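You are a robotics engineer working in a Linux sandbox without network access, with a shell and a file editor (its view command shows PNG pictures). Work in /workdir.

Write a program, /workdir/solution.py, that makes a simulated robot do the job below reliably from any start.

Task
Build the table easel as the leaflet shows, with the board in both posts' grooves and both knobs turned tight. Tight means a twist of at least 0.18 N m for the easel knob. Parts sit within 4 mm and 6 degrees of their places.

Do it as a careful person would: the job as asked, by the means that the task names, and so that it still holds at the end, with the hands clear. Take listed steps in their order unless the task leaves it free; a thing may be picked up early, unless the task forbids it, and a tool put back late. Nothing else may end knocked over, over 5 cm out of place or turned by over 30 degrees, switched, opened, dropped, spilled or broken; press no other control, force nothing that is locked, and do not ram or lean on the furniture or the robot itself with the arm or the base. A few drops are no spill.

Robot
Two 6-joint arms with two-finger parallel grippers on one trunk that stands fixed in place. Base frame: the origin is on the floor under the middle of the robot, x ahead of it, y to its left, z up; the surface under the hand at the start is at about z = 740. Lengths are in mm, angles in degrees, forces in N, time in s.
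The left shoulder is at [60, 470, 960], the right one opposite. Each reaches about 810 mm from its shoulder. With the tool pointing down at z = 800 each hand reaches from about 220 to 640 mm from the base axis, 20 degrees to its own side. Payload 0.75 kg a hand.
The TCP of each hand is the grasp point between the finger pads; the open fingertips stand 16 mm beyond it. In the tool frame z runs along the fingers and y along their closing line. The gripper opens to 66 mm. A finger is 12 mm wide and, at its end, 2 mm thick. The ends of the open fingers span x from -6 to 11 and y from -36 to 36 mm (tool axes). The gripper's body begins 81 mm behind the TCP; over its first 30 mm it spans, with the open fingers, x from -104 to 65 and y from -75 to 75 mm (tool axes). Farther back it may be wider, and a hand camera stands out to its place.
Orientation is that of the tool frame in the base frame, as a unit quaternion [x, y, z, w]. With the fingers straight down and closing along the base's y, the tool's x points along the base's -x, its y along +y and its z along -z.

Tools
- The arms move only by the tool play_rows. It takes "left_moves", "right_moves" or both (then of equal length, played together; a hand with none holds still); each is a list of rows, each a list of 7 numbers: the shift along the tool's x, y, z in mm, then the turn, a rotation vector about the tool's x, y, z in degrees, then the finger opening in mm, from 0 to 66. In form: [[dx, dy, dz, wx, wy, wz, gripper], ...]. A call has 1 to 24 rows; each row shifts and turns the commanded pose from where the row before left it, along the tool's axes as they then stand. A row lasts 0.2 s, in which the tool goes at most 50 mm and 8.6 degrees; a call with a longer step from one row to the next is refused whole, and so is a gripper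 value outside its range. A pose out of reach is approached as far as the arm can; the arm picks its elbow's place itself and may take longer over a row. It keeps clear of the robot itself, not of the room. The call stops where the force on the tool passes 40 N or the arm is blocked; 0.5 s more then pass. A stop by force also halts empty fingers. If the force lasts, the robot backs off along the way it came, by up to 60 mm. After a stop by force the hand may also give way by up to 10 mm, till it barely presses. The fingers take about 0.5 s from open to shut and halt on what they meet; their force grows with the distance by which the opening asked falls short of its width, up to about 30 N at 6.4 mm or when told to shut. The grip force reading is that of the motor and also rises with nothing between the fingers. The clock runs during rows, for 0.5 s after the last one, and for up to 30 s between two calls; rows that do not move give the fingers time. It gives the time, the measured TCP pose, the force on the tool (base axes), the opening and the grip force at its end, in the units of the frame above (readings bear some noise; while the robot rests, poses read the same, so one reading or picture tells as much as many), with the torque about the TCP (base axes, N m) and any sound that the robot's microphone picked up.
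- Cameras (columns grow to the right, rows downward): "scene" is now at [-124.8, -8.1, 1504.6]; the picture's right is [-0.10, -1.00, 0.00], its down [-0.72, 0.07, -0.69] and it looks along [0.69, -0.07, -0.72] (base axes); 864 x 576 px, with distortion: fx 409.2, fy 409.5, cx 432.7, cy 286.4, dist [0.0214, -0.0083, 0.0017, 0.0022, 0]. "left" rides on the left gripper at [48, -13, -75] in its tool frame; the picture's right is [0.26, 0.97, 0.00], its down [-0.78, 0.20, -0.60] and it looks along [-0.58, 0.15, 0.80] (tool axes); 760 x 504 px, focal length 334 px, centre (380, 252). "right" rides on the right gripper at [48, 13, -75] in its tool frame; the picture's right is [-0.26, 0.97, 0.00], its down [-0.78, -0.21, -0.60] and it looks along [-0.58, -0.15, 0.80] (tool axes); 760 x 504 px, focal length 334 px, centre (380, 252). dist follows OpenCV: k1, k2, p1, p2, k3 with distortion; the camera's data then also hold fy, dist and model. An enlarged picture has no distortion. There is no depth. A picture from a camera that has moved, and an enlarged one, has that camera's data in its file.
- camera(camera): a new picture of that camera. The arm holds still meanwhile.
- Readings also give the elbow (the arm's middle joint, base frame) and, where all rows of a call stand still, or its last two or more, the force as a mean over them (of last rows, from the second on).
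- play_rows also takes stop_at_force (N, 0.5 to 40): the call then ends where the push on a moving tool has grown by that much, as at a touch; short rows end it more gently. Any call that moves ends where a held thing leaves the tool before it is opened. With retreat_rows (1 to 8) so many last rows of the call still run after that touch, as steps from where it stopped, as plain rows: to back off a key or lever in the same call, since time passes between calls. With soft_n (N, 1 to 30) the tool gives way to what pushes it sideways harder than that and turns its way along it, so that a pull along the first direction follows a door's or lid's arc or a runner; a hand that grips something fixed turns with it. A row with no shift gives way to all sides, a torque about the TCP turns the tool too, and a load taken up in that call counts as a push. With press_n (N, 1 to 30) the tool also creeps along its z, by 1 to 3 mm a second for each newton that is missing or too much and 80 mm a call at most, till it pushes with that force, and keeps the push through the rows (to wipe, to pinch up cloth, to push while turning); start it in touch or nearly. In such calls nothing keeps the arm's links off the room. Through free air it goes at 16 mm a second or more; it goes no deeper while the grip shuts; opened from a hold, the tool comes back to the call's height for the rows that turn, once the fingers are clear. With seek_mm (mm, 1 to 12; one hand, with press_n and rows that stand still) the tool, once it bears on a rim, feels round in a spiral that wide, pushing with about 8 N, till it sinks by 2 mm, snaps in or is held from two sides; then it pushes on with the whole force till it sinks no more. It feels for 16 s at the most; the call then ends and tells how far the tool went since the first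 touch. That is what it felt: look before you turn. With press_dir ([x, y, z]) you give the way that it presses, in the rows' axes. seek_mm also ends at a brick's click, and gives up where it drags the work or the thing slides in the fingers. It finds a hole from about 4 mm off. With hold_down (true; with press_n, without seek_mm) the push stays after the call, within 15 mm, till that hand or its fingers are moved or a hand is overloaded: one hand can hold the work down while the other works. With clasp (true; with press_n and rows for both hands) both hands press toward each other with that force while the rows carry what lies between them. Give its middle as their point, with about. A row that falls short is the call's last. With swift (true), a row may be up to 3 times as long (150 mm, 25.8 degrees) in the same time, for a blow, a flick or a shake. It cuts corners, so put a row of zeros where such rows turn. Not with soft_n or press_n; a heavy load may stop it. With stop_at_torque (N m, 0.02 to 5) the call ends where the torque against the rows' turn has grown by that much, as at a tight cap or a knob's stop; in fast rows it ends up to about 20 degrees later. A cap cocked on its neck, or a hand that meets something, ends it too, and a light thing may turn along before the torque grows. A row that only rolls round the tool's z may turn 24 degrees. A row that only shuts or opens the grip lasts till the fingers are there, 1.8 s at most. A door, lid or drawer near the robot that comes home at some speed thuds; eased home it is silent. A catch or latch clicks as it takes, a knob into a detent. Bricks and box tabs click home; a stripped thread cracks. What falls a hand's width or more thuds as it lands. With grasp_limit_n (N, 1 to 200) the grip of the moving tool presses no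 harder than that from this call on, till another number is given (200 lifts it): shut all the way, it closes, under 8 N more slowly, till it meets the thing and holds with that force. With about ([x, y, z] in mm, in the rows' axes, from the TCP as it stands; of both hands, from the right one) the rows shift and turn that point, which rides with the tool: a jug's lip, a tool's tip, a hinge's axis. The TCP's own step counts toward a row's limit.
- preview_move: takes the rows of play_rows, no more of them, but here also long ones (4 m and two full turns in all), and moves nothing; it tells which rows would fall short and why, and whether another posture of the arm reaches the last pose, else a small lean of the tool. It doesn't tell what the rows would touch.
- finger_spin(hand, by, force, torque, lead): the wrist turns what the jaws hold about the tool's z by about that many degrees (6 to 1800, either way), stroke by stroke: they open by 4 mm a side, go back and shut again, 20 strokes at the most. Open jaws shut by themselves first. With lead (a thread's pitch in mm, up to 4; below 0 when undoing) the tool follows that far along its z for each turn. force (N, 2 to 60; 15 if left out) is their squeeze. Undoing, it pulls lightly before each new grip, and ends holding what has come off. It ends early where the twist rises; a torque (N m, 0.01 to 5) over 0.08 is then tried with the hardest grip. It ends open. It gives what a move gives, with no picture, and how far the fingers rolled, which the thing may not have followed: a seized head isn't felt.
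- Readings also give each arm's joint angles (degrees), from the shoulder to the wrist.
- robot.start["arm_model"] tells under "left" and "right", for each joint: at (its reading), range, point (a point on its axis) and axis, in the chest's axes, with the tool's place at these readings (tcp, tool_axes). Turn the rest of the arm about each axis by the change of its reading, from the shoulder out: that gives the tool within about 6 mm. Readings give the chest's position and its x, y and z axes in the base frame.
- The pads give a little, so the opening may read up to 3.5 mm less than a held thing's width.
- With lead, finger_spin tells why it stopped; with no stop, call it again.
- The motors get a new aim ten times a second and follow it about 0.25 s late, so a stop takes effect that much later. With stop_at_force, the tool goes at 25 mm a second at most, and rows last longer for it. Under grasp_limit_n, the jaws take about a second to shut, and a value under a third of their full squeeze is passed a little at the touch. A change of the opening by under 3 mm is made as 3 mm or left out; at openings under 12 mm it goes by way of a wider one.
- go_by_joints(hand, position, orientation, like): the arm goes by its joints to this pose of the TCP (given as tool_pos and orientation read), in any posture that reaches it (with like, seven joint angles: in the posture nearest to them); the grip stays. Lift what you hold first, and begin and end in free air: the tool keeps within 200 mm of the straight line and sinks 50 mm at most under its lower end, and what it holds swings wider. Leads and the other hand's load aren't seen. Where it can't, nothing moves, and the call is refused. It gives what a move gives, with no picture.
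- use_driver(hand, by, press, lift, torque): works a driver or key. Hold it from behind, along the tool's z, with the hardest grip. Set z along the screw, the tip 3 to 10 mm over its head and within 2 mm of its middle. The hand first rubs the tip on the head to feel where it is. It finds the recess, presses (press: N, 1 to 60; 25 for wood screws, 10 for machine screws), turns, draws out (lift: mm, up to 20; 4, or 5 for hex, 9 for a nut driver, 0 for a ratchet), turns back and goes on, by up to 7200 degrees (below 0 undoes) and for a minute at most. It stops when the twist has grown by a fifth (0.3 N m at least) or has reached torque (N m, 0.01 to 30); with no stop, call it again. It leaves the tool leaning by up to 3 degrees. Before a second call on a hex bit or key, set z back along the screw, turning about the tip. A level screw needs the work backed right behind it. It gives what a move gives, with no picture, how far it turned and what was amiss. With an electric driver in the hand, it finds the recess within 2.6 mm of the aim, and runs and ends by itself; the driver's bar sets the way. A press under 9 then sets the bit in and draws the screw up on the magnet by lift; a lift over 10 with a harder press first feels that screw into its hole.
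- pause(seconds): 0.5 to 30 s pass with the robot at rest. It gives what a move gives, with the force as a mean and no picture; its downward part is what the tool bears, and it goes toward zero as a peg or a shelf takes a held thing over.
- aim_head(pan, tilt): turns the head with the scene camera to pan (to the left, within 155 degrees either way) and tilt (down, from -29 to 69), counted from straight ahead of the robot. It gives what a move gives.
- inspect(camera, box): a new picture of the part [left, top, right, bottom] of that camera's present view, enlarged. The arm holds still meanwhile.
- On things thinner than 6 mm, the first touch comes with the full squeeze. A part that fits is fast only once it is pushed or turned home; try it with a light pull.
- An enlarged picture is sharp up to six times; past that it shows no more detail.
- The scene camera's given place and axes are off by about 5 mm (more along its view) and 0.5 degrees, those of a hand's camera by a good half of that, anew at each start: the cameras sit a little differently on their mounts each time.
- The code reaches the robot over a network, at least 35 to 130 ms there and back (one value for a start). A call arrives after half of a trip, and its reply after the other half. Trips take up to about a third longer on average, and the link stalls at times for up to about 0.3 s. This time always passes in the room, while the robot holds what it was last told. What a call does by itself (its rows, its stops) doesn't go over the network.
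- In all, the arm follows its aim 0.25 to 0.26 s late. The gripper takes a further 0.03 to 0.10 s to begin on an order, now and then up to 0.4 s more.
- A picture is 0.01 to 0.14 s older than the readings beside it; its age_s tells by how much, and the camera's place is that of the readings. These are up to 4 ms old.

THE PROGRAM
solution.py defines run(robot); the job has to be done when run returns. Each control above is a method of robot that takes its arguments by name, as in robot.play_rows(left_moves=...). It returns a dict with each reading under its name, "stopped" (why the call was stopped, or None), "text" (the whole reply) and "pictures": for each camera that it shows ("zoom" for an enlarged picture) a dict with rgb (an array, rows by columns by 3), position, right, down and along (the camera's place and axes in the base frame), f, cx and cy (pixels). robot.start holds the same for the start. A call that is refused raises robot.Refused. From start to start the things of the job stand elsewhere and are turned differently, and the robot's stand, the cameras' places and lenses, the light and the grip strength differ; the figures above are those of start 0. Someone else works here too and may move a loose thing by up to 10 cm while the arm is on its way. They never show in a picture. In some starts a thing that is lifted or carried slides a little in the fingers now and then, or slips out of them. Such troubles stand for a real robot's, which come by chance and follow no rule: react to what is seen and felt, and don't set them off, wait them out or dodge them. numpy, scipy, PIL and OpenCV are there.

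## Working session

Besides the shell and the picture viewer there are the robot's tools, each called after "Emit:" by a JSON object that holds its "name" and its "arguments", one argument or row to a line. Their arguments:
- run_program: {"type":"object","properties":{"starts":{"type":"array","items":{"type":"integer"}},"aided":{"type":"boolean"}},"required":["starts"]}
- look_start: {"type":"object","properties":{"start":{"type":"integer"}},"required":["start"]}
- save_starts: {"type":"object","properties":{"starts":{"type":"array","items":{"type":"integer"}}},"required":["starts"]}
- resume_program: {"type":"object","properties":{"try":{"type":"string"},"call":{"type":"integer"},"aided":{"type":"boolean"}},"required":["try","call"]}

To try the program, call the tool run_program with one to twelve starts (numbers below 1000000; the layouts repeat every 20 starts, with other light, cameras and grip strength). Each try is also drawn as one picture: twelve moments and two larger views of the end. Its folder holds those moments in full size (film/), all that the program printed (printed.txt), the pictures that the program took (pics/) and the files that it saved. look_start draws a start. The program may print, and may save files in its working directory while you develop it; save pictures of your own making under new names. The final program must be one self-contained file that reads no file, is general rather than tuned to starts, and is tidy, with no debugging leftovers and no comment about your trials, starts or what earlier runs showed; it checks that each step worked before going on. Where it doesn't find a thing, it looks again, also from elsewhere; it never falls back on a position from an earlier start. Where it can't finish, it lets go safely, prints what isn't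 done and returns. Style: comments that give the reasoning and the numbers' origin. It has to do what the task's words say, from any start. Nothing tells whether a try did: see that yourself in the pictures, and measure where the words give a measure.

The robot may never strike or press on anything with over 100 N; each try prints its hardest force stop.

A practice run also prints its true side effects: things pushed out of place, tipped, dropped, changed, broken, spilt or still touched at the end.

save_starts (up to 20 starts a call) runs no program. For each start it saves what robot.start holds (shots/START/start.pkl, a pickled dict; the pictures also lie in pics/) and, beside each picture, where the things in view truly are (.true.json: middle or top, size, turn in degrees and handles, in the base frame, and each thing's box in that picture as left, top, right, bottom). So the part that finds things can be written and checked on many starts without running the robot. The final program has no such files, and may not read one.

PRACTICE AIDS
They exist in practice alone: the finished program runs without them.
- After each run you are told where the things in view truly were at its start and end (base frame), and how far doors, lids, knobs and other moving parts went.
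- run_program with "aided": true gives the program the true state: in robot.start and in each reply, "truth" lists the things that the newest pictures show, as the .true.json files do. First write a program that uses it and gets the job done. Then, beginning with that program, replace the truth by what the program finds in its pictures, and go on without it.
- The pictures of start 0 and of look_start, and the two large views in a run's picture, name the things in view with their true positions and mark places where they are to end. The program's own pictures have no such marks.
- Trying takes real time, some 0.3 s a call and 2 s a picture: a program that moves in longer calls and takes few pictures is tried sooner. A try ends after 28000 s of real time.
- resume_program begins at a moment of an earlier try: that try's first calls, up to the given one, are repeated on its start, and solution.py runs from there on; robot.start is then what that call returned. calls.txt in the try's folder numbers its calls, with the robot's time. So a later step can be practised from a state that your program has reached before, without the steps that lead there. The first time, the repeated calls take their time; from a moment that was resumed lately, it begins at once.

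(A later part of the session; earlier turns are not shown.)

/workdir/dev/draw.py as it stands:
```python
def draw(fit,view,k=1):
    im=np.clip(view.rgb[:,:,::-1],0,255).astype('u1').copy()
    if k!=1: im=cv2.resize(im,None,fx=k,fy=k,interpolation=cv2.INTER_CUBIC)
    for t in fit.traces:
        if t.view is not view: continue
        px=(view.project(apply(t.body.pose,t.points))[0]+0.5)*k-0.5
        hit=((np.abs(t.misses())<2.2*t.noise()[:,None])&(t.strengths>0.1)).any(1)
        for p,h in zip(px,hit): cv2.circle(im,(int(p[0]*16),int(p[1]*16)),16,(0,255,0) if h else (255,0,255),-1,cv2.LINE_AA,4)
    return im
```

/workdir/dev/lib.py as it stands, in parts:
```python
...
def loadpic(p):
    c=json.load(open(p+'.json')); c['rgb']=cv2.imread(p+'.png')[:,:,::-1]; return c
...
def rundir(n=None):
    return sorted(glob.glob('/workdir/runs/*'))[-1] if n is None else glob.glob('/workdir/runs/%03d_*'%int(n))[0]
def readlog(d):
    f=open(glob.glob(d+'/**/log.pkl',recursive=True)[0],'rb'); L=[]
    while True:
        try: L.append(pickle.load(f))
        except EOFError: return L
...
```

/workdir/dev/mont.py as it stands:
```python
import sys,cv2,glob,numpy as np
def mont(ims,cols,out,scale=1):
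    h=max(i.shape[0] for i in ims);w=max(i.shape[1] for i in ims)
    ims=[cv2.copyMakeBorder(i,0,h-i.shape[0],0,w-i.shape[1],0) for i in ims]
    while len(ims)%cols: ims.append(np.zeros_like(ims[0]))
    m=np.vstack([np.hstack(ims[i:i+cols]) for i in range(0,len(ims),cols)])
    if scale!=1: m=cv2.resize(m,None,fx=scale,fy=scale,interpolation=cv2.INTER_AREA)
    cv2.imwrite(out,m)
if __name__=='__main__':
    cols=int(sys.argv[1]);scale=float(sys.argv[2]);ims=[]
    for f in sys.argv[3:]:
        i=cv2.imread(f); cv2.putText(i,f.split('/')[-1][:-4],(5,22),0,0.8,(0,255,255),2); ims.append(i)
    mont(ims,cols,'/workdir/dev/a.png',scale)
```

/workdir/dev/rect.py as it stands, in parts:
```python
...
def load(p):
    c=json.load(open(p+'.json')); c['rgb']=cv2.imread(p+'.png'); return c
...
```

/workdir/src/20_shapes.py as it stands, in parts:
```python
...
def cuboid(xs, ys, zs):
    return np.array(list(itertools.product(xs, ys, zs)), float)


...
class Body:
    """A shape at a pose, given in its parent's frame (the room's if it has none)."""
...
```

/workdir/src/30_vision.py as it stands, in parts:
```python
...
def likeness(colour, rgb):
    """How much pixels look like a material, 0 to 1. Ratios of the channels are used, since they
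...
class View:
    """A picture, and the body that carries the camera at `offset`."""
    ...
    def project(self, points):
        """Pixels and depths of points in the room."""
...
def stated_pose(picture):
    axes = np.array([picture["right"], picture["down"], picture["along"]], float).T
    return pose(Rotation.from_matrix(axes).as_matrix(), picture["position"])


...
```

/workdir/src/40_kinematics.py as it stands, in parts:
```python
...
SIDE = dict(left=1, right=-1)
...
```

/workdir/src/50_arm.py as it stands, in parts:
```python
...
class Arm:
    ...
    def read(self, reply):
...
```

```bash
cd /workdir; cat > dev/t7.py <<'E'
exec(open('/workdir/dev/lib.py').read())
D=pickle.load(open(rundir()+'/fr.pkl','rb'))
for h in ('right','left'):
  for mode in dict.fromkeys(d[1] for d in D):
    print(h,mode)
    for it in range(4):
        E=[d for d in D if d[0]==h and d[1]==mode and d[3]==it]
        if not E: continue
        e=np.array([d[7] for d in E]); dq=np.array([d[6]-d[5] for d in E]); way=np.array([np.sign(d[5]-d[4]) for d in E])
        print('  ',it,'rms',np.sqrt((e**2).mean(0)),'q mean',dq.mean(0),'over',(dq*way).mean(0),'sd',(dq-dq.mean(0)-way*(dq*way).mean(0)).std(0))
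print(np.diff([d[8] for d in D])[[0,1,2,3,40,41,42,43,80,81,82,83]])
E
python3 dev/t7.py
```

```text
right rows
   0 rms [0.92 0.95 1.49 0.17 0.16 0.11] q mean [-0.01  0.16 -0.01  0.02  0.06 -0.08] over [-0.06 -0.05  0.02 -0.02  0.12 -0.04] sd [0.06 0.17 0.31 0.05 0.19 0.14]
   1 rms [0.83 0.9  1.02 0.09 0.13 0.13] q mean [ 0.01  0.14 -0.07 -0.05 -0.15  0.05] over [-0.04 -0.15 -0.18  0.03 -0.03  0.03] sd [0.04 0.16 0.15 0.07 0.18 0.12]
   2 rms [0.48 0.61 1.07 0.13 0.12 0.13] q mean [ 0.01  0.08 -0.    0.04 -0.1   0.02] over [-0.03 -0.08 -0.12  0.05 -0.16 -0.03] sd [0.03 0.12 0.11 0.08 0.15 0.12]
   3 rms [0.41 0.53 0.98 0.11 0.16 0.13] q mean [ 0.    0.07 -0.    0.06 -0.08  0.02] over [-0.02 -0.07 -0.11  0.06 -0.12 -0.01] sd [0.03 0.12 0.08 0.08 0.14 0.13]
right rows_norelax
   0 rms [0.65 1.2  1.59 0.09 0.13 0.15] q mean [ 0.04  0.21 -0.07  0.02 -0.1   0.07] over [-0.03 -0.06 -0.15  0.03 -0.01 -0.1 ] sd [0.12 0.19 0.17 0.12 0.09 0.15]
   1 rms [0.7  0.85 1.26 0.13 0.11 0.14] q mean [ 0.05  0.17 -0.1  -0.04 -0.03  0.11] over [-0.08 -0.19  0.01  0.04  0.03 -0.04] sd [0.03 0.13 0.22 0.13 0.22 0.14]
   2 rms [0.65 1.02 1.34 0.15 0.15 0.16] q mean [ 0.05  0.13 -0.02  0.05 -0.06  0.05] over [-0.04 -0.16 -0.01  0.05  0.03 -0.03] sd [0.03 0.16 0.24 0.11 0.16 0.15]
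   3 rms [0.5  0.98 1.2  0.16 0.14 0.16] q mean [ 0.04  0.11 -0.04  0.05 -0.05  0.04] over [-0.02 -0.11  0.08  0.06  0.05 -0.02] sd [0.03 0.15 0.22 0.11 0.17 0.16]
right joints
   0 rms [0.85 0.86 0.57 0.19 0.09 0.16] q mean [-0.04  0.05  0.   -0.   -0.01 -0.05] over [-0.01 -0.15 -0.21  0.03  0.03 -0.04] sd [0.08 0.08 0.1  0.14 0.14 0.18]
   1 rms [0.73 0.57 0.62 0.14 0.15 0.13] q mean [-0.01  0.06  0.01  0.03  0.02 -0.01] over [ 0.01 -0.05 -0.03  0.09  0.03 -0.02] sd [0.04 0.07 0.1  0.09 0.14 0.11]
   2 rms [0.47 0.41 0.64 0.13 0.1  0.1 ] q mean [-0.03  0.06 -0.03 -0.    0.01  0.  ] over [-0.01 -0.06 -0.04 -0.01 -0.09 -0.06] sd [0.02 0.07 0.13 0.09 0.14 0.06]
   3 rms [0.53 0.39 0.73 0.12 0.08 0.08] q mean [-0.02  0.03 -0.04 -0.01  0.01 -0.01] over [ 0.03 -0.02  0.04  0.01 -0.08 -0.04] sd [0.03 0.08 0.15 0.1  0.14 0.07]
right rows4
   0 rms [1.02 1.14 1.09 0.16 0.2  0.11] q mean [-0.02 -0.01  0.15  0.03  0.03 -0.06] over [ 0.   -0.1  -0.2   0.07 -0.03  0.06] sd [0.07 0.1  0.16 0.05 0.17 0.1 ]
   1 rms [0.8  0.55 0.69 0.12 0.16 0.09] q mean [-0.    0.02  0.09  0.03 -0.05 -0.03] over [-0.02 -0.01 -0.18  0.02  0.01 -0.03] sd [0.07 0.13 0.13 0.08 0.22 0.11]
   2 rms [0.81 0.6  0.6  0.1  0.18 0.08] q mean [-0.   -0.01  0.1   0.06 -0.02 -0.07] over [-0.05 -0.07 -0.14 -0.04 -0.07 -0.03] sd [0.05 0.07 0.12 0.09 0.18 0.09]
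   3 rms [0.69 0.48 0.49 0.07 0.16 0.08] q mean [ 0.   -0.02  0.09  0.04 -0.02 -0.06] over [-0.04 -0.05 -0.12 -0.04 -0.06 -0.02] sd [0.04 0.08 0.1  0.07 0.16 0.1 ]
left rows
   0 rms [1.12 0.48 1.98 0.16 0.16 0.19] q mean [-0.05  0.11  0.12 -0.11 -0.07  0.14] over [-0.05 -0.13  0.02 -0.07  0.04  0.02] sd [0.07 0.13 0.16 0.32 0.15 0.34]
   1 rms [1.12 0.49 1.28 0.12 0.22 0.15] q mean [-0.03  0.09  0.04 -0.    0.04  0.03] over [-0.06 -0.1  -0.09  0.06 -0.    0.02] sd [0.07 0.09 0.12 0.14 0.12 0.15]
   2 rms [0.73 0.88 1.14 0.13 0.21 0.13] q mean [-0.04  0.05  0.02  0.01 -0.01 -0.04] over [-0.06 -0.07  0.01  0.   -0.04 -0.01] sd [0.06 0.06 0.21 0.32 0.08 0.34]
   3 rms [0.67 0.82 0.97 0.12 0.22 0.13] q mean [-0.02  0.05  0.    0.01  0.01 -0.05] over [-0.06 -0.07 -0.01 -0.02 -0.07 -0.01] sd [0.06 0.07 0.2  0.31 0.09 0.35]
left rows_norelax
   0 rms [0.94 0.5  1.44 0.09 0.18 0.18] q mean [ 0.04  0.12 -0.01 -0.05 -0.01  0.15] over [-0.02 -0.06 -0.    0.    0.02  0.02] sd [0.05 0.11 0.15 0.19 0.1  0.32]
   1 rms [0.78 0.55 1.24 0.14 0.16 0.27] q mean [ 0.04  0.12 -0.08  0.01  0.04  0.05] over [-0.04 -0.1   0.    0.05 -0.04  0.15] sd [0.04 0.1  0.13 0.26 0.12 0.34]
   2 rms [0.75 0.51 0.9  0.15 0.14 0.16] q mean [ 0.05  0.09  0.03 -0.16  0.01  0.19] over [-0.05 -0.09 -0.    0.06  0.04  0.07] sd [0.04 0.03 0.15 0.3  0.14 0.29]
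   3 rms [0.66 0.49 0.75 0.17 0.16 0.16] q mean [ 0.04  0.03  0.06 -0.15 -0.01  0.18] over [-0.03 -0.03  0.05  0.05  0.06  0.08] sd [0.05 0.04 0.14 0.32 0.15 0.29]
left joints
   0 rms [0.65 0.72 1.32 0.14 0.22 0.16] q mean [ 0.05  0.11 -0.   -0.   -0.01  0.1 ] over [-0.1  -0.2  -0.2  -0.23 -0.08 -0.34] sd [0.09 0.1  0.1  0.16 0.17 0.17]
   1 rms [0.53 0.53 1.37 0.11 0.21 0.17] q mean [ 0.05  0.1   0.05 -0.08  0.02  0.11] over [-0.07 -0.13 -0.01  0.04 -0.07 -0.08] sd [0.05 0.08 0.07 0.17 0.1  0.23]
   2 rms [0.6  0.51 1.19 0.15 0.14 0.14] q mean [ 0.05  0.07  0.01 -0.05 -0.    0.2 ] over [-0.06 -0.09  0.03 -0.12 -0.03 -0.1 ] sd [0.06 0.07 0.09 0.22 0.09 0.22]
   3 rms [0.7  0.66 1.13 0.2  0.16 0.19] q mean [ 0.02  0.06 -0.04  0.12 -0.01  0.  ] over [-0.03 -0.04  0.09  0.08 -0.    0.1 ] sd [0.03 0.06 0.09 0.25 0.07 0.29]
left rows4
   0 rms [0.61 0.72 1.46 0.11 0.16 0.19] q mean [-0.01  0.09 -0.05  0.1  -0.06 -0.1 ] over [-0.06 -0.15 -0.05  0.04  0.05  0.07] sd [0.07 0.15 0.15 0.15 0.16 0.23]
   1 rms [0.77 0.5  1.2  0.11 0.21 0.14] q mean [-0.01  0.1  -0.05 -0.03  0.02 -0.07] over [-0.07 -0.14  0.01  0.1   0.01  0.11] sd [0.04 0.07 0.11 0.14 0.09 0.22]
   2 rms [0.63 0.84 1.06 0.16 0.2  0.19] q mean [-0.02  0.09 -0.1   0.11 -0.01 -0.11] over [-0.05 -0.11  0.02  0.11  0.04  0.17] sd [0.06 0.07 0.13 0.22 0.15 0.27]
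   3 rms [0.62 0.75 0.96 0.13 0.19 0.2 ] q mean [-0.03  0.07 -0.08  0.06 -0.02 -0.06] over [-0.05 -0.1   0.    0.15  0.02  0.18] sd [0.06 0.06 0.16 0.25 0.17 0.27]
[1.4 1.3 2.6 1.4 1.  1.  2.6 1.  0.9 0.8 2.6 0.8]
```

```bash
cd /workdir; cat > dev/t8.py <<'E'
exec(open('/workdir/dev/lib.py').read())
L=readlog(rundir())
np.set_printoptions(precision=4)
for n,k,r in L[1:14]: print(n,r['time_s'],'idle',r['left_tool_pos'],r['left_orientation'],r['left_joint angles'],'| ',r['right_tool_pos'],r['right_orientation'],r['right_joint angles'])
print(L[0][2]['pictures']['left']); print(L[0][2].keys())
E
python3 dev/t8.py
```

```text
go_by_joints 1.1 idle [330.0, 127.1, 1019.7] [0.002, 1.0, 0.008, -0.006] [51.8, 16.2, 0.0, 76.2, 0.0, 88.9, 51.5] |  [398.1, -152.7, 903.3] [-0.002, 1.0, -0.002, -0.003] [43.2, 25.5, 0.0, 84.4, 0.1, 70.5, 42.8]
play_rows 2.5 idle [330.0, 127.1, 1019.6] [0.002, 1.0, 0.008, -0.006] [51.8, 16.2, 0.0, 76.2, 0.0, 88.9, 51.5] |  [400.2, -151.4, 902.0] [-0.001, 1.0, -0.001, 0.001] [43.2, 25.9, 0.0, 84.1, -0.1, 70.1, 43.1]
play_rows 3.9 idle [330.0, 127.1, 1019.6] [0.002, 1.0, 0.008, -0.006] [51.8, 16.2, 0.0, 76.2, 0.0, 88.9, 51.5] |  [401.1, -150.4, 901.9] [-0.001, 1.0, 0.001, 0.003] [43.2, 25.9, 0.0, 84.1, -0.1, 69.8, 43.1]
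play_rows 5.2 idle [330.0, 127.1, 1019.6] [0.002, 1.0, 0.008, -0.006] [51.8, 16.2, 0.0, 76.2, 0.0, 88.9, 51.5] |  [400.9, -150.4, 902.0] [0.0, 1.0, 0.001, 0.003] [43.2, 25.8, 0.0, 84.1, -0.1, 69.8, 43.2]
pause 7.8 idle [330.0, 127.1, 1019.6] [0.002, 1.0, 0.008, -0.006] [51.8, 16.2, 0.0, 76.2, 0.0, 88.9, 51.5] |  [401.0, -150.2, 902.2] [0.0, 1.0, 0.001, 0.004] [43.2, 25.8, 0.0, 84.1, -0.1, 69.8, 43.2]
play_rows 9.2 idle [330.0, 127.0, 1019.6] [0.002, 1.0, 0.008, -0.006] [51.8, 16.2, 0.0, 76.2, 0.0, 88.9, 51.5] |  [403.9, -147.3, 898.2] [0.0, 1.0, -0.007, 0.001] [43.5, 27.4, 0.0, 82.3, -0.7, 70.8, 43.6]
play_rows 10.6 idle [330.0, 127.0, 1019.6] [0.002, 1.0, 0.008, -0.006] [51.8, 16.2, 0.0, 76.2, 0.0, 88.8, 51.5] |  [404.8, -146.6, 898.2] [0.002, 1.0, -0.006, 0.003] [43.5, 27.4, 0.0, 82.3, -0.8, 70.5, 43.9]
play_rows 12.0 idle [330.0, 127.0, 1019.6] [0.002, 1.0, 0.008, -0.006] [51.8, 16.2, 0.0, 76.2, 0.0, 88.8, 51.5] |  [404.0, -146.6, 898.3] [-0.002, 1.0, -0.006, 0.002] [43.5, 27.3, 0.0, 82.3, -0.6, 70.6, 43.4]
pause 14.6 idle [330.0, 127.0, 1019.6] [0.002, 1.0, 0.008, -0.006] [51.8, 16.2, 0.0, 76.2, 0.0, 88.8, 51.5] |  [404.4, -146.2, 898.3] [-0.002, 1.0, -0.004, 0.003] [43.5, 27.3, 0.0, 82.3, -0.6, 70.5, 43.4]
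play_rows 15.9 idle [330.0, 127.0, 1019.6] [0.002, 1.0, 0.008, -0.006] [51.8, 16.2, 0.0, 76.2, 0.0, 88.8, 51.5] |  [394.8, -149.2, 894.2] [0.002, 1.0, -0.005, 0.002] [44.0, 26.0, 0.0, 85.4, -0.5, 68.7, 44.3]
play_rows 17.3 idle [330.0, 127.0, 1019.6] [0.002, 1.0, 0.008, -0.006] [51.8, 16.2, 0.0, 76.2, 0.0, 88.8, 51.5] |  [395.0, -149.0, 894.4] [0.002, 1.0, -0.004, 0.003] [44.0, 25.9, 0.0, 85.5, -0.5, 68.6, 44.3]
play_rows 18.7 idle [330.0, 127.0, 1019.6] [0.002, 1.0, 0.008, -0.006] [51.8, 16.2, 0.0, 76.2, 0.0, 88.8, 51.5] |  [393.9, -149.5, 893.7] [0.002, 1.0, -0.003, 0.003] [44.0, 25.8, 0.0, 85.9, -0.4, 68.4, 44.3]
pause 21.3 idle [330.0, 127.0, 1019.6] [0.002, 1.0, 0.008, -0.006] [51.8, 16.2, 0.0, 76.2, 0.0, 88.8, 51.5] |  [393.1, -150.4, 893.9] [0.002, 1.0, -0.004, 0.0] [44.0, 25.8, 0.0, 85.9, -0.4, 68.7, 44.3]
{'position': array([ 283.4,  112.9, 1094.2]), 'right': array([-0.2528,  0.9673,  0.0207]), 'down': array([0.7845, 0.1924, 0.5896]), 'along': array([ 0.5664,  0.1652, -0.8074]), 'f': 333.6, 'cx': 380.0, 'cy': 252.0, 'age_s': 0.044}
dict_keys(['stopped', 'text', 'time_s', 'left_tool_pos', 'left_orientation', 'left_wrist_force', 'left_moment', 'left_grip_width', 'left_gripper_force', 'left_joint angles', 'left_elbow', 'right_tool_pos', 'right_orientation', 'right_wrist_force', 'right_moment', 'right_grip_width', 'right_gripper_force', 'right_joint angles', 'right_elbow', 'chest position', 'chest axes', 'head pan, tilt', 'pictures', 'arm_model'])
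```

```bash
cd /workdir; cat > dev/t9.py <<'E'
exec(open('/workdir/dev/lib.py').read())
def white_balance(rgb):
    pixels=np.asarray(rgb,float)[::3,::3].reshape(-1,3)
    pixels=pixels[(pixels.max(1)>90)&(pixels.max(1)<245)]
    tints=np.log(pixels+1)-np.log(pixels+1).mean(1,keepdims=True)
    tint=np.zeros(3)
    for w in (0.15,0.1,0.06,0.04,0.04,0.04):
        k=np.exp(-((tints-tint)**2).sum(1)/(2*w*w)); tint=k@tints/k.sum()
    return np.exp(-tint)
ims=[]
PAL=dict(wood=(60,140,200),blue=(255,0,0),green=(0,160,0),yellow=(0,255,255),red=(0,0,255),white=(255,255,255),tray=(200,160,120))
for i in range(20):
    p=loadpic(f'shots/{i}/pics/000_scene'); v=View(p,Body('h'),stated_pose(p))
    px=v.project(cuboid((230,700),(-560,560),(740,)))[0]; a=np.maximum(px.min(0),0).astype(int); b=px.max(0).astype(int)
    bal=white_balance(p['rgb'][a[1]:b[1],a[0]:b[0]]); v=View(p,Body('h'),stated_pose(p),bal)
    print(i,bal,*[white_balance(loadpic(f'shots/{i}/pics/000_{h}')['rgb']) for h in SIDE])
    m=np.clip(sum(likeness(c,v.rgb)[...,None]*np.array(k) for c,k in PAL.items()),0,255).astype('u1')
    ims.append(cv2.resize(m[a[1]:b[1],a[0]:b[0]],(480,210)))
mont(ims,4,'dev/a.png')
E
python3 dev/t9.py
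```

```text
0 [1.02 0.98 1.  ] [0.95 0.99 1.05] [1.   0.99 1.01]
1 [0.97 1.   1.04] [0.98 0.99 1.03] [0.96 0.99 1.04]
2 [0.94 0.99 1.08] [1.   0.99 1.01] [0.98 0.98 1.04]
3 [0.95 0.99 1.07] [0.94 0.99 1.07] [0.94 0.99 1.08]
4 [0.95 0.99 1.06] [0.94 1.   1.07] [0.98 0.99 1.04]
5 [0.98 0.99 1.03] [0.95 0.99 1.06] [0.93 0.99 1.09]
6 [0.94 0.97 1.09] [0.91 0.99 1.12] [0.93 0.98 1.1 ]
7 [1.04 0.99 0.98] [1.01 0.99 0.99] [1.04 0.98 0.98]
8 [0.97 0.98 1.06] [0.93 0.98 1.09] [0.95 0.97 1.09]
9 [0.95 1.   1.05] [0.96 0.99 1.05] [0.99 0.99 1.02]
10 [0.99 0.97 1.04] [0.99 0.97 1.04] [0.91 0.99 1.12]
11 [0.96 0.98 1.06] [0.95 0.99 1.06] [0.98 0.98 1.04]
12 [0.98 0.98 1.05] [0.9  1.   1.11] [0.93 0.99 1.09]
13 [0.98 0.99 1.03] [0.94 0.99 1.07] [0.95 0.99 1.07]
14 [0.97 0.98 1.04] [0.98 0.99 1.04] [0.94 0.99 1.07]
15 [0.98 1.   1.03] [0.99 0.99 1.02] [0.97 1.   1.03]
16 [0.97 0.98 1.05] [0.98 0.98 1.05] [0.96 0.99 1.06]
17 [0.99 1.   1.01] [0.96 0.98 1.06] [0.97 1.   1.04]
18 [0.96 0.98 1.07] [0.98 0.98 1.04] [0.96 0.98 1.06]
19 [0.96 0.98 1.06] [0.99 0.99 1.02] [0.98 0.99 1.03]
```

View /workdir/dev/a.png

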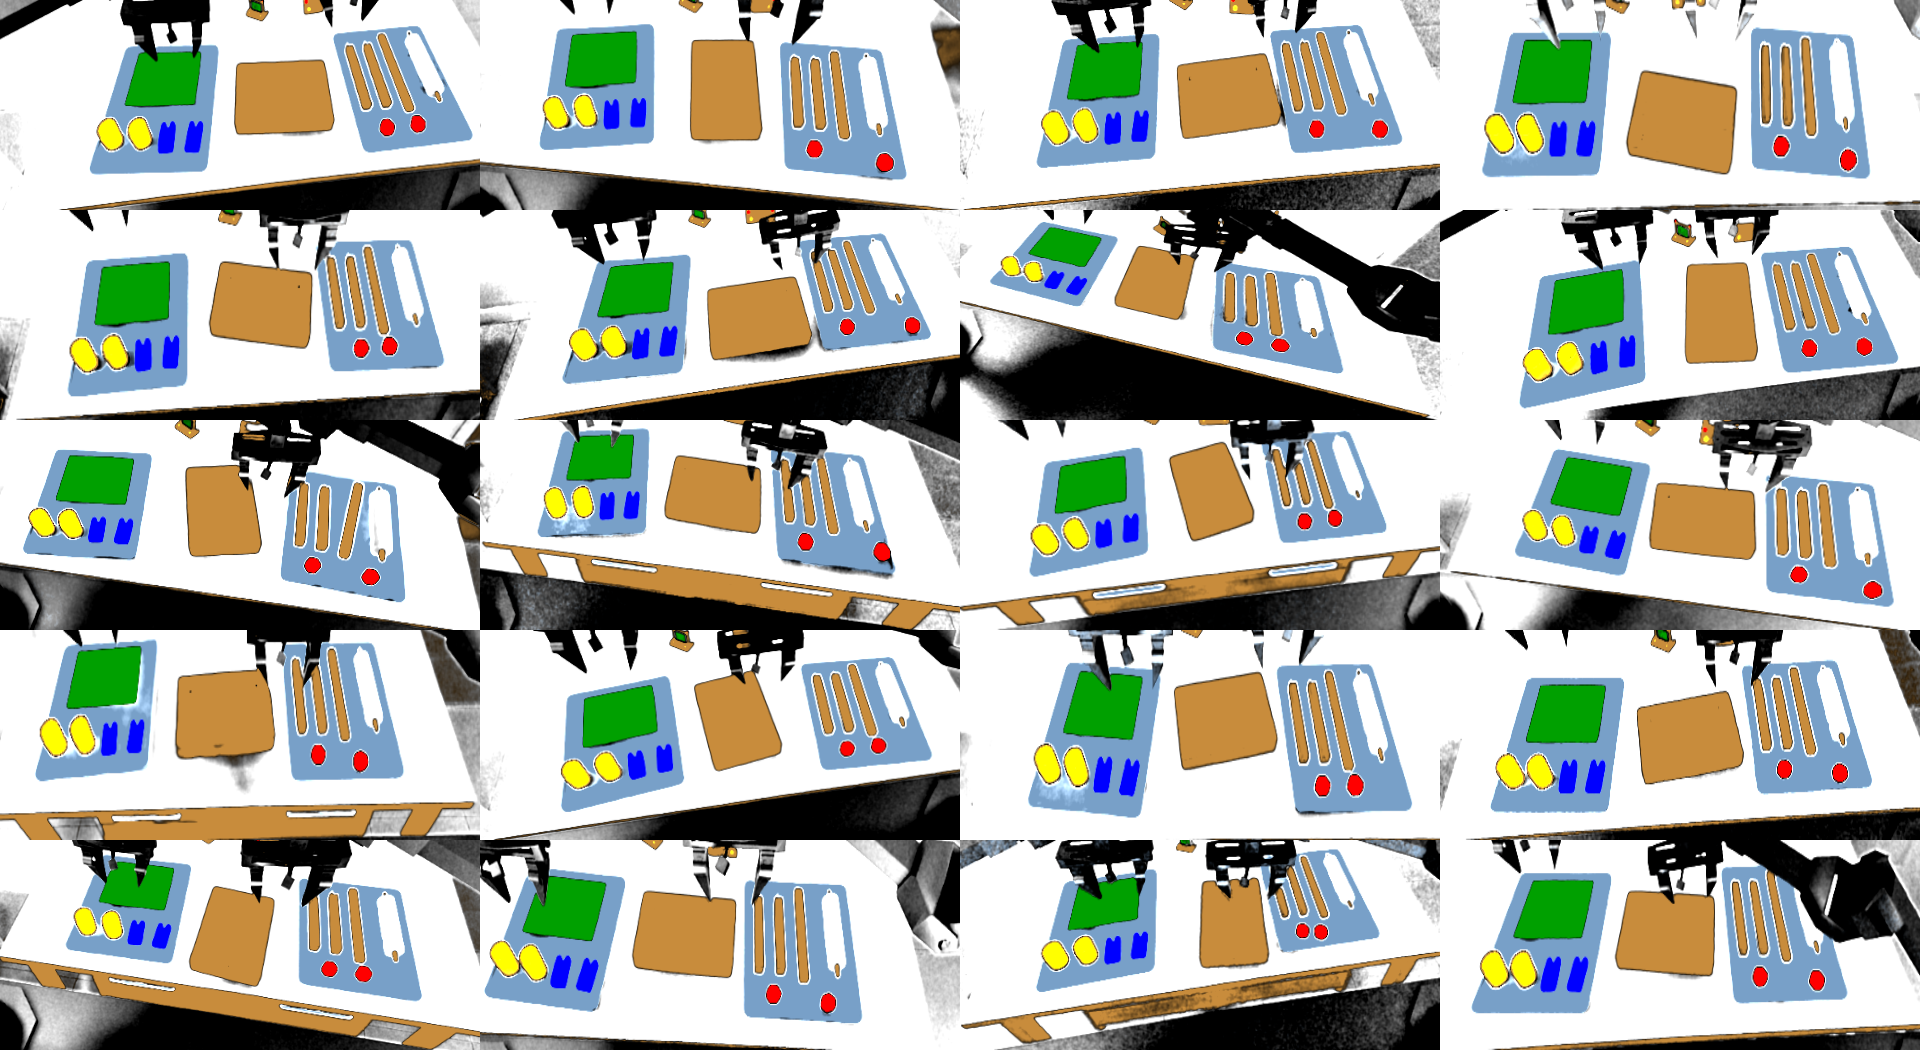

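```bash
cd /workdir; python3 dev/mont.py 2 1 runs/007_start2/pics/007_zoom.png runs/007_start2/pics/008_zoom.png runs/007_start9/pics/007_zoom.png runs/007_start9/pics/008_zoom.png; ls runs/005_start7/pics runs/006_start0/pics | grep png | tr '\n' ' '
```

```text
000_left.png 000_right.png 000_scene.png 003_scene.png 006_zoom.png 007_right.png 011_zoom.png 012_right.png 016_zoom.png 017_right.png 021_zoom.png 022_right.png 000_left.png 000_right.png 000_scene.png 002_right.png 003_zoom.png 005_right.png 006_zoom.png 009_right.png 013_right.png 014_zoom.png 017_left.png 018_zoom.png 021_left.png 022_zoom.png 026_left.png 027_zoom.png 
```

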